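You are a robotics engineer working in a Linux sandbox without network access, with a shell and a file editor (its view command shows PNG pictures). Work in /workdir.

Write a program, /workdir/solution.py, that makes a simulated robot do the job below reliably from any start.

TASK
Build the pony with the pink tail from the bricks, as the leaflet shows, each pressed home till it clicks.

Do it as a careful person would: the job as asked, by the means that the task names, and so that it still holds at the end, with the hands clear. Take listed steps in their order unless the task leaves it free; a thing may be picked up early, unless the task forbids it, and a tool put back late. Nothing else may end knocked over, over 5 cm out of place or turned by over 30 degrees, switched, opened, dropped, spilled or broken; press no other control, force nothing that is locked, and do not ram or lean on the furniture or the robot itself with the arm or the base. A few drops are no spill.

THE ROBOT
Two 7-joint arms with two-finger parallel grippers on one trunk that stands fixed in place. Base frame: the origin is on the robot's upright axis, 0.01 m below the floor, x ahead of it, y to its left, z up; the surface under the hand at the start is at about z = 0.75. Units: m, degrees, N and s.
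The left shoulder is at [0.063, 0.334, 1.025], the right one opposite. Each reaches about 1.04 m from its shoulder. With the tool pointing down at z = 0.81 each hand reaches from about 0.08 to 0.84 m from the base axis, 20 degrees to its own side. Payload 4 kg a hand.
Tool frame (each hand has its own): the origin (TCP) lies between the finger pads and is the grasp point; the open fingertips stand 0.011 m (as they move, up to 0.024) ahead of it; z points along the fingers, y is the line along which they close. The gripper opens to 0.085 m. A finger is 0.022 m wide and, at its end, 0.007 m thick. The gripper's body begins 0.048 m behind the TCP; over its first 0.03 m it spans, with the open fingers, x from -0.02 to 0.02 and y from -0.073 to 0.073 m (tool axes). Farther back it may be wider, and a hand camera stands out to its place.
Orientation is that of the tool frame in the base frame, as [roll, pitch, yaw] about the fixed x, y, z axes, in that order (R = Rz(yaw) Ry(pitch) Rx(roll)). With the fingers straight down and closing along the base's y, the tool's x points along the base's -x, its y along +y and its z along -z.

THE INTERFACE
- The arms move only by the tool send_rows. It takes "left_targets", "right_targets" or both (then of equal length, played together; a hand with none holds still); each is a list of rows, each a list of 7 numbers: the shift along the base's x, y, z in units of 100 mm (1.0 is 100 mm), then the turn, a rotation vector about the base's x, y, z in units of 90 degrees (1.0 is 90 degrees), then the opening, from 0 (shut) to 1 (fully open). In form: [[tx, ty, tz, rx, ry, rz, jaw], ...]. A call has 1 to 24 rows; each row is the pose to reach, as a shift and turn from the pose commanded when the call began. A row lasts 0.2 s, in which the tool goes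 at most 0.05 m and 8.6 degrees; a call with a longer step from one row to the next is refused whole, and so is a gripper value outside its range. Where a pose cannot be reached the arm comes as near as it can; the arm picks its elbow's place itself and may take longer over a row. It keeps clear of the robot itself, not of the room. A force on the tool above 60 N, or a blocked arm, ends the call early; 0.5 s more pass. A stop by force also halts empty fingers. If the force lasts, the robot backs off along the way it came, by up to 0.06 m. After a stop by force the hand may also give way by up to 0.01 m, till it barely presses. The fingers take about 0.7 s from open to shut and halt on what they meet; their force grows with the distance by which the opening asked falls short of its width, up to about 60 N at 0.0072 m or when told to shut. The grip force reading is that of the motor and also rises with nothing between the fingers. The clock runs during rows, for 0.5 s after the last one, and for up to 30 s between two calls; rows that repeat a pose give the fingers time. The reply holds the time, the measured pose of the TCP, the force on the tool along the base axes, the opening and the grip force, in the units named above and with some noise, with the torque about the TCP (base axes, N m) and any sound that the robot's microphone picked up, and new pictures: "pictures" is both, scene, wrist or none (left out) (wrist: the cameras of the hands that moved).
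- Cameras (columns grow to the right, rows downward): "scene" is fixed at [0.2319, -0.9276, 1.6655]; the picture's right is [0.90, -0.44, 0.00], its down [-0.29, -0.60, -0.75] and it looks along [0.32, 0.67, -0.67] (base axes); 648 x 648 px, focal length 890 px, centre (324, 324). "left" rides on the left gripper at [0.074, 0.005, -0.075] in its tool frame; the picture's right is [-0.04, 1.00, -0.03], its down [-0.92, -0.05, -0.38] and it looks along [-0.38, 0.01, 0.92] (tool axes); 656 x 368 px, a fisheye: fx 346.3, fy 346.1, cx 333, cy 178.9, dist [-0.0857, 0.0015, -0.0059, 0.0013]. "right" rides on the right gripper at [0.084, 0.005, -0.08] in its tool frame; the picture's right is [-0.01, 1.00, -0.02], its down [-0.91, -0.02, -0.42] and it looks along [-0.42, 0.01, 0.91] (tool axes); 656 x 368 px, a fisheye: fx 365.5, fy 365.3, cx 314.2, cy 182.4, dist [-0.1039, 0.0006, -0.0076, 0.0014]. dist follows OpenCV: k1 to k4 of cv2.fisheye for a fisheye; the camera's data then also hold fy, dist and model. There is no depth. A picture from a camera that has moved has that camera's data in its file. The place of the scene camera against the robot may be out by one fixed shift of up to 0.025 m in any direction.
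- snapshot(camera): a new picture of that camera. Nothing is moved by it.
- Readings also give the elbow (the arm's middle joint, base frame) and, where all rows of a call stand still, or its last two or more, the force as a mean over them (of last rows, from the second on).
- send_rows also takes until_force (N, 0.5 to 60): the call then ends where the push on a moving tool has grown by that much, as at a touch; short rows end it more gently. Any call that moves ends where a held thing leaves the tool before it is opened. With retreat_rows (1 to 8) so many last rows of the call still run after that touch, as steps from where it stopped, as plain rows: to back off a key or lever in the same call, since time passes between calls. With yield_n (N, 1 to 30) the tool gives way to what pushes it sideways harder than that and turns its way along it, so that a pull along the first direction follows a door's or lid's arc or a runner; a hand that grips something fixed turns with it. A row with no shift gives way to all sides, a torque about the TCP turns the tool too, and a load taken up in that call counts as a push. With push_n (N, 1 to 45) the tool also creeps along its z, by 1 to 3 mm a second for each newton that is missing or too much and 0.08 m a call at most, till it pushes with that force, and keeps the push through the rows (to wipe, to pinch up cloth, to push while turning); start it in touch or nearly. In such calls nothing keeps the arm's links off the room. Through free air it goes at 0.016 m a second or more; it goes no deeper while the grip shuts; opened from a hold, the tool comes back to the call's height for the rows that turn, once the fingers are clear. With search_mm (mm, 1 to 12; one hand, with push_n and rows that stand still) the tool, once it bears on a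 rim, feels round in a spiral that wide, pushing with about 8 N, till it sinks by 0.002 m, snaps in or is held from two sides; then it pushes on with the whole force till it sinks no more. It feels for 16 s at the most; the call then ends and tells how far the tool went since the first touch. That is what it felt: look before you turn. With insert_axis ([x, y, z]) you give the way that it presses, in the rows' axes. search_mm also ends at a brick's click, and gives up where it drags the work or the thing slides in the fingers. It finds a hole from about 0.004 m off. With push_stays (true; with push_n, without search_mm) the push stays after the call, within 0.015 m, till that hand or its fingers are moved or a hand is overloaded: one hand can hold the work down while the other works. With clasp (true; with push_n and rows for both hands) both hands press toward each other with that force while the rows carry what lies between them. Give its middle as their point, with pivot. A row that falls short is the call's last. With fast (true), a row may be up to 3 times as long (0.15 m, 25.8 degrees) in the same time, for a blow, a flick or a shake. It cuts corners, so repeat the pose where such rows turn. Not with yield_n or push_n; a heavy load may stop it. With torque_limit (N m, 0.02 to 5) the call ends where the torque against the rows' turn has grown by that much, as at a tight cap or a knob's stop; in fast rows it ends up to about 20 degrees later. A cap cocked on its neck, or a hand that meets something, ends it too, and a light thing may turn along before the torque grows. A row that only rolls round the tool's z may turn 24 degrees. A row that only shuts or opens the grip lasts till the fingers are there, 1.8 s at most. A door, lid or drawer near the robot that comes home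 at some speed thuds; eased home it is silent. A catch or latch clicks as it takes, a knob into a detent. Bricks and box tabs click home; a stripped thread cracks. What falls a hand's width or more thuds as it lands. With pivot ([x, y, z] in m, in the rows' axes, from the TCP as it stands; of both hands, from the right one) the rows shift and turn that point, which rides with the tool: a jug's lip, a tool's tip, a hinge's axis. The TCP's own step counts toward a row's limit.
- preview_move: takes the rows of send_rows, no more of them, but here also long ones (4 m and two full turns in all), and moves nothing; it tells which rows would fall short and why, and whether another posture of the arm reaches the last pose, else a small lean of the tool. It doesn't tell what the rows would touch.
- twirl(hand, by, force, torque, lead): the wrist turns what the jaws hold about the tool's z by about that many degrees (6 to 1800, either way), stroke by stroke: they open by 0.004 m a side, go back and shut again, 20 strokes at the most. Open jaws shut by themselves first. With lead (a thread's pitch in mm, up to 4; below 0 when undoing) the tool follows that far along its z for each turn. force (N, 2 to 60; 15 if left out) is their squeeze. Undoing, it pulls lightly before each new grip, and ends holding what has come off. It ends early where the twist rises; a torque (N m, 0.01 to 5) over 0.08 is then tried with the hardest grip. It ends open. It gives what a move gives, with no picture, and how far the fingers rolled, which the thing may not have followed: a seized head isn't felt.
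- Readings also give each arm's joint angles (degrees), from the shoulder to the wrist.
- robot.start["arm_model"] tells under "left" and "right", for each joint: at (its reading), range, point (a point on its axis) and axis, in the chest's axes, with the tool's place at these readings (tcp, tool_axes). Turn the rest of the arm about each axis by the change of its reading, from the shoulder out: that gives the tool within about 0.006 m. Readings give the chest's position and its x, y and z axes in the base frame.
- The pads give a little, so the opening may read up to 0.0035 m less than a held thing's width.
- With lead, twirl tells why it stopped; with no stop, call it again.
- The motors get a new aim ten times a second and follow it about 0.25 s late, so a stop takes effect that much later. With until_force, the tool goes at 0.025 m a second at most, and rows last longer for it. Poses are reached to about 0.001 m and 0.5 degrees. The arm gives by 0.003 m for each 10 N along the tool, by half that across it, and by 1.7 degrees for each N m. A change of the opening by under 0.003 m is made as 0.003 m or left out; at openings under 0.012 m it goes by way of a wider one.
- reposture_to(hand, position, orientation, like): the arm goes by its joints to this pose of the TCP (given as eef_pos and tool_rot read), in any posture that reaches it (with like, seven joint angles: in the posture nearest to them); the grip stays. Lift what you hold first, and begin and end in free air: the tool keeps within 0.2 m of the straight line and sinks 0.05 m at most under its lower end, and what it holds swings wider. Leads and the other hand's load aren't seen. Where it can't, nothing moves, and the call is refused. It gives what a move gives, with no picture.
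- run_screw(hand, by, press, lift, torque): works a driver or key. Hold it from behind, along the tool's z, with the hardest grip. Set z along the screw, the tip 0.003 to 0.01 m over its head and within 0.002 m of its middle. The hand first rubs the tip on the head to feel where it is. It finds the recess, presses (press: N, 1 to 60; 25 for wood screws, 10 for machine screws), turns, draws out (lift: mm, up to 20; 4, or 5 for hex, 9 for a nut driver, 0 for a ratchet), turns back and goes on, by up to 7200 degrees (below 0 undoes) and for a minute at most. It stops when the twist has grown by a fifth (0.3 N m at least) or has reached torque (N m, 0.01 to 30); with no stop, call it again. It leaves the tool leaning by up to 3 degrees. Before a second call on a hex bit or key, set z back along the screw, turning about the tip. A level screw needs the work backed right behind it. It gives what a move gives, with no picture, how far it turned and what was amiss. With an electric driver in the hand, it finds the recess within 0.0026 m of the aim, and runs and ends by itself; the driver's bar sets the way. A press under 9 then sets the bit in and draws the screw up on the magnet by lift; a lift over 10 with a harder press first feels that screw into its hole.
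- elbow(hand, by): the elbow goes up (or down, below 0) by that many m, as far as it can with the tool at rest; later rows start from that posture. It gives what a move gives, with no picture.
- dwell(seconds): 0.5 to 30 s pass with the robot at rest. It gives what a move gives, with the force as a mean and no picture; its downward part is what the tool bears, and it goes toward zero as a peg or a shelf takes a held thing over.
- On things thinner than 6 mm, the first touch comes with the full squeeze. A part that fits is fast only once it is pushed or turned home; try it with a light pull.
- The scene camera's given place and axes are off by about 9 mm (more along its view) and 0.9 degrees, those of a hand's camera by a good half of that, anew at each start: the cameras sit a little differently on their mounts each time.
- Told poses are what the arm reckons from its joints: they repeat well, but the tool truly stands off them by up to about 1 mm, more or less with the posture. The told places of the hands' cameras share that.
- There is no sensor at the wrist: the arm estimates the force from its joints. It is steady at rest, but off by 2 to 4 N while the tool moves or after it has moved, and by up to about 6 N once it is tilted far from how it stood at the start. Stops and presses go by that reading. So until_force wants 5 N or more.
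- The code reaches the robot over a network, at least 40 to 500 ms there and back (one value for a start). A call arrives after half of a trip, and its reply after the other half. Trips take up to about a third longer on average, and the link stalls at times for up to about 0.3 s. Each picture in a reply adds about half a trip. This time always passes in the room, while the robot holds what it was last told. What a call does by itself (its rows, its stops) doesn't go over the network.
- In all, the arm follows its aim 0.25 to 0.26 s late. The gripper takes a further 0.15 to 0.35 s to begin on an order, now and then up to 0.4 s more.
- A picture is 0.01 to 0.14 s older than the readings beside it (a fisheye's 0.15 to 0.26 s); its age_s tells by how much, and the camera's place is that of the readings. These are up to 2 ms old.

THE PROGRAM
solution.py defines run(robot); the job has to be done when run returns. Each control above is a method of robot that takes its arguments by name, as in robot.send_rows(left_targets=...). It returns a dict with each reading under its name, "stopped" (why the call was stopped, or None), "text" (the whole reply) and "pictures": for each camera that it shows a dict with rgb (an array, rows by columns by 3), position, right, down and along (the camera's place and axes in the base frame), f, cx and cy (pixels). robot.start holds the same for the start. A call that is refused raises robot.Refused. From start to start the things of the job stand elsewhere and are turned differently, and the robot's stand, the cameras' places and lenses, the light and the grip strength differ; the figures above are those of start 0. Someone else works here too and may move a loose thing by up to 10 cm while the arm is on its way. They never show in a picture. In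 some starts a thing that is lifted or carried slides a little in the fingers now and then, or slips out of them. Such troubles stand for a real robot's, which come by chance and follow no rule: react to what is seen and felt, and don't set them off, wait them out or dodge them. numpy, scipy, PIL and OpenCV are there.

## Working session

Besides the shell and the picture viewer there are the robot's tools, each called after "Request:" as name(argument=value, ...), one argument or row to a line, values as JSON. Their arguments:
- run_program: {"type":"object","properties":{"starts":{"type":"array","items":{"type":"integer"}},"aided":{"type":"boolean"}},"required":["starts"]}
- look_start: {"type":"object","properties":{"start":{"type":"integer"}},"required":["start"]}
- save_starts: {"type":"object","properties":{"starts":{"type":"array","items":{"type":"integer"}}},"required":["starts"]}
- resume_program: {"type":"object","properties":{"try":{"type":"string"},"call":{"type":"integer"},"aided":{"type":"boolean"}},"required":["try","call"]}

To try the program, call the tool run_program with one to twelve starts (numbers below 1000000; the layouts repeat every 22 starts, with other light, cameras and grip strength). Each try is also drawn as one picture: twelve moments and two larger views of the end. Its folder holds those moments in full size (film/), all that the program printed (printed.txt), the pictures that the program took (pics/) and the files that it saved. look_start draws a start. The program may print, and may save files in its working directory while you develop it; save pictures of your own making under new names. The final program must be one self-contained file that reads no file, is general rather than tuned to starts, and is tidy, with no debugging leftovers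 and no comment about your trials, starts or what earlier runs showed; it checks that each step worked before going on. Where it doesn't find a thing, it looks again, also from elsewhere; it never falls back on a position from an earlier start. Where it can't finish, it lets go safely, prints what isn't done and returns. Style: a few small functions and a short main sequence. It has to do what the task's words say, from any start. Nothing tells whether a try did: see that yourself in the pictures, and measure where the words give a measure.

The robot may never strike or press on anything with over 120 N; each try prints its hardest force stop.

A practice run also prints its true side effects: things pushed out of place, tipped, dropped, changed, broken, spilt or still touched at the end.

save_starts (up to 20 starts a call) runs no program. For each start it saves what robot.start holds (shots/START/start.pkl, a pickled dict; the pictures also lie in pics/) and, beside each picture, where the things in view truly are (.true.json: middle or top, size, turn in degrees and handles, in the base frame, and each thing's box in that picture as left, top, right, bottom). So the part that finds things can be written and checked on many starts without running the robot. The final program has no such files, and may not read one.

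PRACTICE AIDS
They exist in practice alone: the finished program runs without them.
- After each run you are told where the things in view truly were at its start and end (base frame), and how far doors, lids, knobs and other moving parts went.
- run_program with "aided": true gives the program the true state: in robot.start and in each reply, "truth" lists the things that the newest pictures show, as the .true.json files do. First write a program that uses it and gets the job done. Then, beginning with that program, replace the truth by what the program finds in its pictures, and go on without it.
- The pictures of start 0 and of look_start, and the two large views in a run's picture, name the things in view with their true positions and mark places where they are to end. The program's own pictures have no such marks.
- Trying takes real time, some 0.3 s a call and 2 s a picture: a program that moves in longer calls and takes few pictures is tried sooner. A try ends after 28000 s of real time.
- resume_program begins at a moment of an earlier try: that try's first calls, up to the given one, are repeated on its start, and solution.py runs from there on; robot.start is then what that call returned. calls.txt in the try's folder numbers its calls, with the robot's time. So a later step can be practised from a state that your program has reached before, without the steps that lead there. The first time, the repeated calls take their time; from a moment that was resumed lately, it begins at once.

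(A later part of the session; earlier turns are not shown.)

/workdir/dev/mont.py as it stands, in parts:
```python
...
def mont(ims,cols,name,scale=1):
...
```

```bash
cd /workdir && ls && ls dev data runs && cat dev/p1.py
```

```text
data
dev
pics
runs
shots
solution.py
start0
v
data:
0.pkl
10.pkl
12.pkl
13.pkl
15.pkl
18.pkl
19.pkl
2.pkl
33.pkl
5.pkl
7.pkl
8.pkl
cal.pkl

dev:
base.py
fix4.pkl
hand0.py
leaf0.py
mont.py
p1.py
t_cal.py
vis0.py

runs:
003_start4
004_start4
005_start4
006_start4
007_start0
007_start10
007_start12
007_start13
007_start15
007_start18
007_start19
007_start2
007_start33
007_start5
007_start7
007_start8
008_start33
"""Builds the brick pony on the green base plate, step by step as its leaflet shows.

Poses are 4 x 4 matrices in the robot's base frame. A piece's origin is the middle of its underside.
"""
from dataclasses import dataclass
from functools import lru_cache
from itertools import permutations, product

import cv2
import numpy as np
from scipy.optimize import least_squares
from scipy.spatial.transform import Rotation

# ---------------------------------------------------------------- the kit

PITCH, BRICK, PLATE = 0.016, 0.0192, 0.0064
STUD_HEIGHT, STUD_RADIUS, DOT_RADIUS = 0.0042, 0.0048, 0.0029
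UP = np.array([0.0, 0.0, 1.0])


@dataclass(frozen=True)
class Shape:
    name: str
    cols: int
    rows: int
    height: float
    period: int  # degrees after which it looks the same again; 0 if it always does
    round: bool = False

    @property
    def half(self):
        return np.array([self.cols * PITCH - 0.0003, self.rows * PITCH - 0.0003, self.height]) / 2

    @property
    def studs(self):
        cols = {"tile": [], "slope": [1]}.get(self.name, range(self.cols))
        return [np.array([i - (self.cols - 1) / 2, j - (self.rows - 1) / 2, 0]) * PITCH
                for i in cols for j in range(self.rows)]


BASE = Shape("base plate", 10, 6, PLATE, 180)
SQUARE = Shape("2x2 brick", 2, 2, BRICK, 90)
HEAD = Shape("2x3 brick", 3, 2, BRICK, 180)
BEAM = Shape("2x6 brick", 6, 2, BRICK, 180)
ROUND = Shape("round brick", 2, 2, BRICK, 90, round=True)
SLOPE = Shape("slope", 2, 2, BRICK, 360)
FLAT = Shape("plate", 2, 2, PLATE, 90)
TILE = Shape("tile", 2, 2, PLATE, 90)
PEG = Shape("1x1 round brick", 1, 1, BRICK, 0, round=True)

# Colour, shape, then the middle's column and row on the base and the level in plate heights.
# Columns run from tail to head, rows from the leaflet's lower side to its upper one.
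PONY = [
    ("pink", ROUND, 1.5, 2.5, 0), ("purple", SQUARE, 3.5, 2.5, 0), ("purple", SQUARE, 7.5, 2.5, 0),
    ("pink", ROUND, 1.5, 2.5, 3), ("white", SQUARE, 3.5, 2.5, 3), ("white", SQUARE, 7.5, 2.5, 3),
    ("pink", SLOPE, 1.5, 2.5, 6), ("white", BEAM, 5.5, 2.5, 6),
    ("teal", FLAT, 5.5, 2.5, 9), ("white", SLOPE, 3.5, 2.5, 9), ("white", SQUARE, 7.5, 2.5, 9),
    ("yellow", TILE, 5.5, 2.5, 10), ("white", SQUARE, 7.5, 2.5, 12),
    ("white", HEAD, 8, 2.5, 15),
    ("pink", SLOPE, 7.5, 2.5, 18),
]
# The two ears and the three flowers; which colour goes where is read from the leaflet.
PEG_PLACES = [(8, 3, 21), (8, 2, 21), (9, 5, 0), (5, 0, 0), (0, 0, 0)]
PEG_COLOURS = ("red", "red", "yellow", "yellow", "blue")
KIT = [part[:2] for part in PONY] + [(colour, PEG) for colour in PEG_COLOURS]


# ---------------------------------------------------------------- geometry

def pose(at=(0, 0, 0), yaw=0.0, pitch=0.0, roll=0.0):
    matrix = np.eye(4)
    matrix[:3, :3] = Rotation.from_euler("xyz", [roll, pitch, yaw], degrees=True).as_matrix()
    matrix[:3, 3] = at
    return matrix


def small_move(values):
    """The pose for a shift and a rotation vector."""
    matrix = pose(values[:3])
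    matrix[:3, :3] = Rotation.from_rotvec(values[3:6]).as_matrix()
    return matrix


def shifted(matrix, by):
    return pose(by) @ matrix


def apply(matrix, points):
    return np.asarray(points) @ matrix[:3, :3].T + matrix[:3, 3]


def unit(vectors):
    return vectors / (np.linalg.norm(vectors, axis=-1, keepdims=True) + 1e-12)


def wrap(angle, period=360):
    return (angle + period / 2) % period - period / 2


def yaw_of(matrix):
    return np.degrees(np.arctan2(matrix[1, 0], matrix[0, 0]))


def turn_between(start, end):
    return Rotation.from_matrix(end[:3, :3] @ start[:3, :3].T).as_rotvec(degrees=True)


def distance(a, b):
    return np.linalg.norm(a[:3, 3] - b[:3, 3])


# ---------------------------------------------------------------- edge models of the pieces

CREASE, RIM, DOT = range(3)  # a sharp edge, a round side's outline, the dark dot on a stud


def line_edge(a, b, normal, other, kind=CREASE):
    """Samples of an edge: place, tangent, the normals of both faces, kind and length."""
    length = np.linalg.norm(b - a)
    count = max(1, round(length / 0.002))
    return [[*(a + (b - a) * (i + 0.5) / count), *unit(b - a), *normal, *other, kind, length / count]
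            for i in range(count)]


def circle(count):
    angles = np.arange(count) * 2 * np.pi / count
    return np.column_stack([np.cos(angles), np.sin(angles), np.zeros(count)])


def circle_edge(centre, radius, normal, kind=CREASE):
    count = max(12, round(radius / 0.00032))
    return [[*(centre + radius * out), -out[1], out[0], 0, *normal, *(normal if kind == DOT else out),
             kind, 2 * np.pi * radius / count] for out in circle(count)]


def cylinder_edges(foot, radius, height):
    samples = circle_edge(foot + height * UP, radius, UP)
    ring = circle(72 if radius > STUD_RADIUS else 24)
    for i in range(0, len(ring), 2):
        start = foot + radius * ring[i]
        samples += line_edge(start, start + height * UP, ring[i - 1], ring[i + 1], RIM)
    return samples


def block_edges(shape):
    (x, y, _), top = shape.half, shape.height
    left = [(0, top), (-x, 0.0034)] if shape is SLOPE else [(-x, top)]
    corners = np.array([(u, 0, z) for u, z in [(-x, 0), (x, 0), (x, top), *left]])
    side = np.array([0.0, 1.0, 0.0])
    normals = unit(np.cross(side, np.roll(corners, -1, axis=0) - corners))
    samples = []
    for i, corner in enumerate(corners):
        samples += line_edge(corner - y * side, corner + y * side, normals[i - 1], normals[i])
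        for out in (side, -side):
            samples += line_edge(corners[i - 1] + y * out, corner + y * out, normals[i - 1], out)
    return samples


@lru_cache(maxsize=None)
def edge_model(shape):
    if shape.round:
        radius = shape.half[0]
        samples = cylinder_edges(0 * UP, radius, shape.height) + circle_edge(0 * UP, radius, -UP)
    else:
        samples = block_edges(shape)
    for stud in shape.studs:
        foot = stud + shape.height * UP
        samples += circle_edge(foot + STUD_HEIGHT * UP, DOT_RADIUS, UP, DOT)
        samples += cylinder_edges(foot, STUD_RADIUS, STUD_HEIGHT)
    return np.array(samples)


def visible_edges(shape, place, eye):
    """Points, tangents, lengths, and masks for dots and for stud sides, of the edges seen from eye."""
    model = edge_model(shape)
    sight = unit(apply(np.linalg.inv(place), eye) - model[:, :3])
    first, second = (np.sum(sight * model[:, i:i + 3], axis=1) > 0 for i in (6, 9))
    dot, stud = model[:, 12] == DOT, model[:, 2] > shape.height + 1e-6
    seen = np.where(model[:, 12] == RIM, first ^ second, first | second)
    seen &= ~stud | (sight[:, 2] > np.where(dot, 0.35, -0.2))
    model = model[seen]
    return apply(place, model[:, :3]), model[:, 3:6] @ place[:3, :3].T, model[:, 13], dot[seen], (stud & ~dot)[seen]


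# ---------------------------------------------------------------- seeing

class View:
    """A hand camera's picture; mount corrects the camera's told place."""

    def __init__(self, picture, mount):
        self.rgb = picture["rgb"]
        self.log = cv2.GaussianBlur(np.log(self.rgb.astype(np.float32) + 12), (0, 0), 0.6)
        self.focal = np.array([picture["f"], picture["fy"]])
        self.centre = np.array([picture["cx"], picture["cy"]])
        self.lens = [*picture["dist"][::-1], 1]
        self.told = np.eye(4)
        self.told[:3] = np.column_stack([picture[key] for key in ("right", "down", "along", "position")])
        self.pose = self.told @ mount

    @property
    def eye(self):
        return self.pose[:3, 3]

    def project(self, points):
        local = (points - self.eye) @ self.pose[:3, :3]
        radius = np.hypot(local[..., 0], local[..., 1]) + 1e-12
        angle = np.minimum(np.arctan2(radius, local[..., 2]), 1.3)
        scale = angle * np.polyval(self.lens, angle ** 2) / radius
        return local[..., :2] * scale[..., None] * self.focal + self.centre

    def rays(self, pixels):
        flat = (np.asarray(pixels) - self.centre) / self.focal
        angles = np.linspace(0, 1.3, 300)
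        angle = np.interp(np.linalg.norm(flat, axis=-1), angles * np.polyval(self.lens, angles ** 2), angles)
        local = np.concatenate([unit(flat) * np.sin(angle)[..., None], np.cos(angle)[..., None]], axis=-1)
        return local @ self.pose[:3, :3].T

    def on_level(self, pixels, z):
        rays = self.rays(pixels)
        return self.eye + rays * ((z - self.eye[2]) / np.minimum(rays[..., 2:], -0.01))

    def shows(self, points):
        pixels = self.project(points)
        inside = np.all((pixels > 3) & (pixels < np.array(self.rgb.shape[1::-1]) - 4), axis=-1)
        return inside & (np.linalg.norm(pixels - self.centre, axis=-1) < 0.46 * self.rgb.shape[1])

    def sample(self, grid, image=None):
        """The picture's values at a two-dimensional array of points."""
        return cv2.remap(self.log if image is None else image, self.project(grid).astype(np.float32), None,
                         cv2.INTER_CUBIC, borderMode=cv2.BORDER_REPLICATE)

    def pixel_size(self, point):
        return np.linalg.norm(point - self.eye) / self.focal[0]


FAINT = 0.03  # change of log brightness per pixel below which an edge hardly counts
DOUBT = 0.2  # support that an edge needs to speak for a piece rather than against it


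def level_grid(centre, count, step):
    offsets = (np.arange(count) - (count - 1) / 2) * step
    return centre + np.dstack([*np.meshgrid(offsets, offsets), np.zeros((count, count))])


def search(view, shape, guesses, reach):
    """The guess, shifted along the table by up to reach, whose edges run most like the picture's."""
    cell = 0.001
    centre = apply(guesses[0], shape.half[2] * UP)
    size, slack = int((np.linalg.norm(shape.half) + 0.016) / cell), int(reach / cell)
    grid = level_grid(centre, 2 * (2 * (size + slack) + 1), cell / 2)
    dy, dx = np.gradient(view.sample(grid), cell / 2 / view.pixel_size(centre), axis=(0, 1))
    xx, yy, xy = (np.mean(a * b, axis=2) for a, b in ((dx, dx), (dy, dy), (dx, dy)))
    power = xx + yy + FAINT ** 2
    field = np.dstack([(xx - yy) / power, 2 * xy / power, np.full_like(xx, -0.1)]) * view.shows(grid)[..., None]
    field = cv2.resize(cv2.GaussianBlur(field.astype(np.float32), (0, 0), 1), None, fx=0.5, fy=0.5)
    results = []
    for guess in guesses:
        points, tangents, lengths, _, _ = visible_edges(shape, guess, view.eye)
        sight = points - view.eye
        flat = view.eye + sight * (centre[2] - view.eye[2]) / sight[:, 2:]
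        x, y = np.clip(np.round((flat - centre)[:, :2] / cell).astype(int), -size, size).T + size
        nx, ny = unit(np.cross(sight, tangents)[:, :2]).T
        template = np.zeros((2 * size + 1, 2 * size + 1, 3), np.float32)
        np.add.at(template, (y, x), np.column_stack([nx * nx - ny * ny, 2 * nx * ny, nx ** 0]) * lengths[:, None])
        _, best, _, (x, y) = cv2.minMaxLoc(cv2.matchTemplate(field, template, cv2.TM_CCORR))
        results.append((best, shifted(guess, [(x - slack) * cell, (y - slack) * cell, 0])))
    return max(results, key=lambda result: result[0])[1]


def edge_offsets(view, points, across, dots, reach):
    """How far from each point, along across, the picture has its edge, and how clear that is."""
    steps = np.linspace(-reach, reach, 18)
    step = steps[1] - steps[0]
    profile = np.exp(view.sample(points[:, None] + across[:, None] * steps[:, None]))
    slope = np.diff(profile, axis=1) / profile.mean(axis=(1, 2), keepdims=True) * view.pixel_size(points[0]) / step
    strength = np.sqrt(np.mean(np.where(dots[:, None, None], np.maximum(slope, 0), slope) ** 2, axis=2))
    inner = strength[:, 1:-1]
    peaks = inner * ((inner > strength[:, :-2]) & (inner >= strength[:, 2:]))
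    best, each = np.argmax(peaks * np.exp(-np.linspace(-0.8, 0.8, 15) ** 2), axis=1), np.arange(len(points))
    before, at, after = (strength[each, best + i] for i in range(3))
    fraction = 0.5 * (after - before) / np.maximum(2 * at - before - after, 1e-6)
    clarity = peaks[each, best] ** 2
    return (best - 7 + np.clip(fraction, -1, 1)) * step, clarity / (clarity + FAINT ** 2)


ON_TABLE = (0.01, 0.01, 0.0002, 1e-5, 1e-5, 0.2)  # how far a pose may be off: shifts (m), then turns (rad)
ON_ANY_LEVEL = (0.01, 0.01, 0.01, 1e-5, 1e-5, 0.2)
ANYHOW = (0.01, 0.01, 0.01, 0.1, 0.1, 0.2)


def refine(view, shape, place, play=ON_TABLE):
    """Pulls the shape's edges onto those of the picture."""
    moved, stiffness = np.zeros(6), np.array(play) ** -2.0
    pixel = view.pixel_size(place[:3, 3])
    for reach, noise in zip((2.2, 2.2, 1.8, 1.5, 1.2, 1.2), (0.8, 0.5, 0.3, 0.2, 0.15, 0.15)):
        reach, noise = max(reach / 1000, 2 * pixel), max(noise / 1000, 0.4 * pixel)
        points, tangents, _, dots, stud_sides = visible_edges(shape, place, view.eye)
        across = unit(np.cross(points - view.eye, tangents))
        offsets, clarity = edge_offsets(view, points, across, dots, reach)
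        clarity *= view.shows(points) * np.where(stud_sides, 0.1, 1)
        pivot = apply(place, shape.half[2] * UP)
        effect = np.hstack([across, np.cross(points - pivot, across)])
        move = np.zeros(6)
        for _ in range(4):
            weighted = effect.T * clarity / (noise ** 2 + (effect @ move - offsets) ** 2) / 10
            move = np.linalg.solve(weighted @ effect + np.diag(stiffness), weighted @ offsets - stiffness * moved)
        moved += move
        place = pose(pivot) @ small_move(move) @ pose(-pivot) @ place
    return place


def support(view, shape, place):
    """How well the picture shows the shape there: per length of edge (at most 1), and summed."""
    points, tangents, lengths, _, _ = visible_edges(shape, place, view.eye)
    across = unit(np.cross(points - view.eye, tangents))
    along = unit(np.cross(points - view.eye, across))
    probes = np.stack([across, -across, along, -along], axis=1) * view.pixel_size(place[:3, 3]) / 2
    values = view.sample(points[:, None] + probes)
    over, beside = (np.mean((values[:, i] - values[:, i + 1]) ** 2, axis=1) for i in (0, 2))
    votes = (over - beside) / (over + beside + FAINT ** 2)
    lengths = lengths * view.shows(points)
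    return votes @ lengths / (lengths.sum() + 0.005), (votes - DOUBT) @ lengths


def tint(log_rgb):
    """Colour without brightness: log of red and of blue over green."""
    return log_rgb[..., ::2] - log_rgb[..., 1:2]


def outlines(mask, least):
    found = cv2.findContours(mask.astype(np.uint8), cv2.RETR_EXTERNAL, cv2.CHAIN_APPROX_NONE)[0]
    return sorted((c[:, 0] for c in found if cv2.contourArea(c) >= least), key=cv2.contourArea, reverse=True)


def green_mask(view):
    red, blue = np.moveaxis(tint(cv2.GaussianBlur(view.log, (0, 0), 1)), 2, 0)
    return (red < -0.27) & (blue < -0.08)


def spot_base(view, table):
    """The base plate's pose if all of it shows, else None; table is the rough height of its foot."""
    for outline in outlines(green_mask(view), 3000):
        rim = view.on_level(outline, table + PLATE)
        (x, y), sides, yaw = cv2.minAreaRect(rim[:, :2].astype(np.float32))
        scale = 2 * BASE.half[:2].sum() / sum(sides)
        if not 0.75 < scale < 1.25:
            continue
        middle = view.eye + scale * ([x, y, table + PLATE] - view.eye) - PLATE * UP
        yaw = (yaw + 90 * (sides[0] < sides[1])) % 180 - 180
        place = search(view, BASE, [pose(middle, yaw + turn) for turn in (0, -1.5, 1.5)], 0.006)
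        place = refine(view, BASE, refine(view, BASE, place, ON_ANY_LEVEL), ANYHOW)
        if support(view, BASE, place)[0] > 0.3:
            return place
    return None


def solve_mount(sightings):
    """From pairs of told camera pose and seen base pose: mount correction, base pose, worst misfit (m)."""
    def misfits(values):
        mount, base = small_move(values), pose(values[6:9], values[9])
        seen = [told @ mount @ np.linalg.inv(told) @ place for told, place in sightings]
        return np.array([[*(place - base)[:3, 3], *turn_between(base, place) * 0.0015] for place in seen])

    def residuals(values):
        return np.concatenate([misfits(values).ravel() / 0.0002, values[:3] / 0.005, values[3:6] / 0.008])

    last = sightings[-1][1]
    values = least_squares(residuals, [0] * 6 + [*last[:3, 3], yaw_of(last)], x_scale="jac", loss="soft_l1").x
    return small_move(values), pose(values[6:9], values[9]), np.abs(misfits(values)).max()
```

```bash
cd /workdir && cat dev/base.py dev/mont.py dev/t_cal.py && sed -n '/^def run/,$p' solution.py
```

```text
import numpy as np, cv2, pickle, time
from scipy.spatial.transform import Rotation as Rot

def Rz(d): return Rot.from_euler('z', d, degrees=True).as_matrix()
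def Ry(d): return Rot.from_euler('y', d, degrees=True).as_matrix()
def Rx(d): return Rot.from_euler('x', d, degrees=True).as_matrix()
def tool(az, tilt): return Rz(az)@Ry(-tilt)@np.diag([1.,-1,-1])

class Arm:
    def __init__(s, robot, name):
        s.robot, s.name = robot, name
        s.side = 1 if name=='left' else -1
        s.take(robot.start); s.jaw = min(1, s.width/0.085)
    def take(s, r):
        s.r = r
        s.p = np.array(r[s.name+'_eef_pos']); s.R = Rot.from_euler('xyz', r[s.name+'_tool_rot'], degrees=True).as_matrix()
        s.width = r[s.name+'_grip_width']; s.F = np.array(r[s.name+'_contact_force'])
        return r
    def az(s,R):
        a=np.degrees(np.arctan2(R[0,1],-R[1,1]))
        return (a+45*s.side+180)%360-180-45*s.side
    def send(s, rows, **kw):
        return s.take(s.robot.send_rows(**{s.name+'_targets': [[float(v) for v in r] for r in rows]}, **kw))
    def move(s, p=None, R=None, jaw=None, step=0.04, hold=0, **kw):
        p = s.p if p is None else np.array(p); R = s.R if R is None else R
        if jaw is not None: s.jaw = jaw
        while True:
            d = p-s.p; da = s.az(R)-s.az(s.R)
            w = Rot.from_matrix(Rz(-da)@R@s.R.T).as_rotvec(degrees=True)
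            n = max(1, int(np.ceil(max(np.linalg.norm(d)/step, np.hypot(np.linalg.norm(w),da)/8))))
            rows = [[*(d*10*i/n), *((Rot.from_euler('z',da*i/n,degrees=True)*Rot.from_rotvec(w*i/n,degrees=True)).as_rotvec(degrees=True)/90), s.jaw] for i in range(1, min(n,21)+1)]
            if n<=21: return s.send(rows+rows[-1:]*hold, **kw)
            s.send(rows)
    def snap(s):
        r = s.send([[0,0,0,0,0,0,s.jaw]], pictures='wrist')
        p = dict(r['pictures'][s.name]); p.update(tcp=s.p.copy(), R=s.R.copy(), hand=s.name, truth=r.get('truth'), width=s.width)
        return p
    def show(s,tag,p=None,R=None):
        r=s.r
        extra={k:v for k,v in r.items() if not k.startswith(('left','right','chest')) and k not in('text','pictures','truth')}
        print(tag,s.name,s.p,'err',None if p is None else np.round((s.p-p)*1000,1),None if R is None else np.round(Rot.from_matrix(s.R@R.T).as_rotvec(degrees=True),2),'F',s.F,'M',r[s.name+'_moment'],'w',s.width,r[s.name+'_grasp_force'],extra)
import cv2,numpy as np
def mont(ims,cols,name,scale=1):
    ims=[cv2.resize(i,None,fx=scale,fy=scale,interpolation=cv2.INTER_CUBIC if scale>1 else cv2.INTER_AREA) if scale!=1 else i for i in ims]
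    h=max(i.shape[0] for i in ims); w=max(i.shape[1] for i in ims)
    rows=(len(ims)+cols-1)//cols
    M=np.zeros((rows*h,cols*w,3),np.uint8)
    for k,i in enumerate(ims):
        if i.ndim==2: i=np.dstack([i]*3)
        M[k//cols*h:k//cols*h+i.shape[0],k%cols*w:k%cols*w+i.shape[1]]=i
    cv2.imwrite(name,M[...,::-1])
import sys,pickle,time; sys.path.insert(0,'dev')
from p1 import *
out={}
for s in (0,2,5,7,8,10,12,13,15,18,19,33):
    P,T=pickle.load(open(f'data/{s}.pkl','rb'))
    for h in('left','right'):
        S=[];q=[];t=time.time()
        for p in P:
            if p['hand']==h and p['tag']=='cal':
                v=View(p,np.eye(4)); B=spot_base(v,0.745)
                q.append(None if B is None else round(support(v,BASE,B)[0],2).item())
                if B is not None: S.append((v.told,B))
        if len(S)<3: print(s,h,q); continue
        m,B,w=solve_mount(S); out[s,h]=(m,B)
        print(s,h,q,np.round(m[:3,3]*1000,1),np.round((B[:3,3]-[*T[0]['centre'][:2],T[0]['foot_top_z'][0]])*1000,1),round(yaw_of(B)-T[0]['yaw'],2),round(w*1000,2),round(time.time()-t,1))
pickle.dump(out,open('data/cal.pkl','wb'))
def run(robot):
    L, Rr = Arm(robot,'left'), Arm(robot,'right')
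    T=robot.start['truth']
    b=[t for t in T if 'base' in t['name']][0]; c=np.array(b['centre'])
    def pv(a,p,R):
        row=[*((p-a.p)*10),*(Rot.from_matrix(R@a.R.T).as_rotvec(degrees=True)/90),a.jaw]
        r=robot.preview_move(**{a.name+'_targets':[[float(v) for v in row]]}); print('PREVIEW',{k:v for k,v in r.items() if k!='text'})
    def look(a,p,R,tag,**kw):
        t=a.r['clock']
        r=a.move(p,R,**kw)
        print(tag,a.name,np.round(p,2),round(a.az(R)),r[a.name+'_joint angles'],r[a.name+'_elbow'],round(r['clock']-t,1))
        if np.linalg.norm(a.p-p)>0.003 or r['stopped']:
            print('  SHORT',np.round(a.p-p,3),[l for l in r['text'].split('\n') if not l.startswith(('left_','right_','chest'))]); pv(a,p,R)
    for a in (L,Rr):
        R=tool(0,22)
        r=a.take(robot.reposture_to(hand=a.name,position=[0.5,0.45*a.side,1.0],orientation=list(Rot.from_matrix(R).as_euler('xyz',degrees=True)),like=[-15,10,0,110,0,38,0]))
        a.show('rep'); print(r[a.name+'_joint angles'])
    for a in (L,Rr):
        for az,t,d in [(-90,40,0.19),(-45,55,0.21),(-35,15,0.17),(0,30,0.24),(20,50,0.2)]:
            R=tool(az*a.side,t); p=c-R@(np.array([0.08,0,-0.078])+d*np.array([-0.38,0,0.925]))
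            look(a,p,R,'cal')
        a.move([0.55,0.2*a.side,0.9],tool(0,35))
        n=0
        for t in T:
            q=np.array(t['centre']); d=q-[0.06,0.33*a.side,0]
            if q[1]*a.side<0 or abs(q[1]-c[1])>0.27 or 'base' in t['name'] or np.hypot(*d[:2])>0.8 or n>=4: continue
            h=np.degrees(np.arctan2(d[1],d[0])); az=(t['yaw']-h+45)%90-45+h; R=tool(az,35); n+=1
            look(a,q+[0,0,0.01]-0.075*R[:,2],R,'close',jaw=0.6)
        a.move(a.p+[0,0,0.12])
        if a is L:
            pv(a,np.array([0.9,0.3,0.78]),tool(0,20)); pv(a,np.array([0.7,0.3,0.78]),tool(0,20))
        a.move([0.50,0.45*a.side,1.0],tool(0,22),jaw=1)
    print(' '*3000)
```

```bash
cd /workdir && cat > dev/t_view.py <<'E'
import sys,pickle; sys.path.insert(0,'dev')
from mont import mont
s=sys.argv[1]; tags=sys.argv[2].split(',')
P,T=pickle.load(open(f'data/{s}.pkl','rb'))
mont([p['rgb'] for p in P if p['tag'].split()[0] in tags],3,'v/a.png')
E
python dev/t_view.py 0 survey,leaf; python - <<'E'
import pickle
P,T=pickle.load(open('/workdir/data/0.pkl','rb'))
for t in T: print(t)
print([ (p['hand'],p['tag']) for p in P])
E
```

```text
{'name': 'green base plate', 'centre': [0.673, -0.129, 0.755], 'size': [0.16, 0.096, 0.011], 'yaw': -108.0, 'tilt': 0, 'foot_top_z': [0.75, 0.76]}
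{'name': 'purple two-by-two brick', 'centre': [0.603, 0.186, 0.762], 'size': [0.032, 0.032, 0.023], 'yaw': 122.0, 'tilt': 0, 'foot_top_z': [0.75, 0.773]}
{'name': 'purple two-by-two brick', 'centre': [0.729, 0.243, 0.762], 'size': [0.032, 0.032, 0.023], 'yaw': 70.0, 'tilt': 0, 'foot_top_z': [0.75, 0.773]}
{'name': 'pink round brick', 'centre': [0.536, -0.188, 0.762], 'size': [0.032, 0.032, 0.023], 'yaw': 96.0, 'tilt': 0, 'foot_top_z': [0.75, 0.773]}
{'name': 'white two-by-two brick', 'centre': [0.687, -0.253, 0.762], 'size': [0.032, 0.032, 0.023], 'yaw': -85.0, 'tilt': 0, 'foot_top_z': [0.75, 0.773]}
{'name': 'white two-by-two brick', 'centre': [0.523, 0.147, 0.762], 'size': [0.032, 0.032, 0.023], 'yaw': -86.0, 'tilt': 0, 'foot_top_z': [0.75, 0.773]}
{'name': 'pink round brick', 'centre': [0.71, 0.042, 0.762], 'size': [0.032, 0.032, 0.023], 'yaw': 78.0, 'tilt': 0, 'foot_top_z': [0.75, 0.773]}
{'name': 'white two-by-six brick', 'centre': [0.661, 0.125, 0.762], 'size': [0.096, 0.032, 0.023], 'yaw': 79.0, 'tilt': 0, 'foot_top_z': [0.75, 0.773]}
{'name': 'pink two-by-two sloped brick', 'centre': [0.607, -0.391, 0.762], 'size': [0.032, 0.032, 0.023], 'yaw': -87.0, 'tilt': 0, 'foot_top_z': [0.75, 0.773]}
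{'name': 'white two-by-two sloped brick', 'centre': [0.531, -0.288, 0.762], 'size': [0.032, 0.032, 0.023], 'yaw': -75.0, 'tilt': 0, 'foot_top_z': [0.75, 0.773]}
{'name': 'teal two-by-two building plate', 'centre': [0.714, 0.099, 0.755], 'size': [0.032, 0.032, 0.011], 'yaw': 55.0, 'tilt': 0, 'foot_top_z': [0.75, 0.76]}
{'name': 'white two-by-two brick', 'centre': [0.513, -0.387, 0.762], 'size': [0.032, 0.032, 0.023], 'yaw': 64.0, 'tilt': 0, 'foot_top_z': [0.75, 0.773]}
{'name': 'yellow two-by-two building tile', 'centre': [0.658, 0.029, 0.753], 'size': [0.032, 0.032, 0.006], 'yaw': -78.0, 'tilt': 0, 'foot_top_z': [0.75, 0.756]}
{'name': 'white two-by-two brick', 'centre': [0.835, 0.226, 0.762], 'size': [0.032, 0.032, 0.023], 'yaw': 91.0, 'tilt': 0, 'foot_top_z': [0.75, 0.773]}
{'name': 'white two-by-three brick', 'centre': [0.534, 0.088, 0.762], 'size': [0.048, 0.032, 0.023], 'yaw': 175.0, 'tilt': 0, 'foot_top_z': [0.75, 0.773]}
{'name': 'pink two-by-two sloped brick', 'centre': [0.669, 0.227, 0.762], 'size': [0.032, 0.032, 0.023], 'yaw': -98.0, 'tilt': 0, 'foot_top_z': [0.75, 0.773]}
[('left', 'survey'), ('left', 'survey'), ('left', 'survey'), ('left', 'survey'), ('left', 'leaf'), ('left', 'cal'), ('left', 'cal'), ('left', 'cal'), ('left', 'cal'), ('left', 'cal'), ('left', 'close pink round brick'), ('left', 'close white two-by-six brick'), ('left', 'close teal two-by-two building plate'), ('left', 'close yellow two-by-two building tile'), ('right', 'survey'), ('right', 'survey'), ('right', 'survey'), ('right', 'survey'), ('right', 'leaf'), ('right', 'cal'), ('right', 'cal'), ('right', 'cal'), ('right', 'cal'), ('right', 'cal'), ('right', 'close pink round brick'), ('right', 'close white two-by-two brick'), ('right', 'close pink two-by-two sloped brick'), ('right', 'close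 white two-by-two sloped brick')]
```

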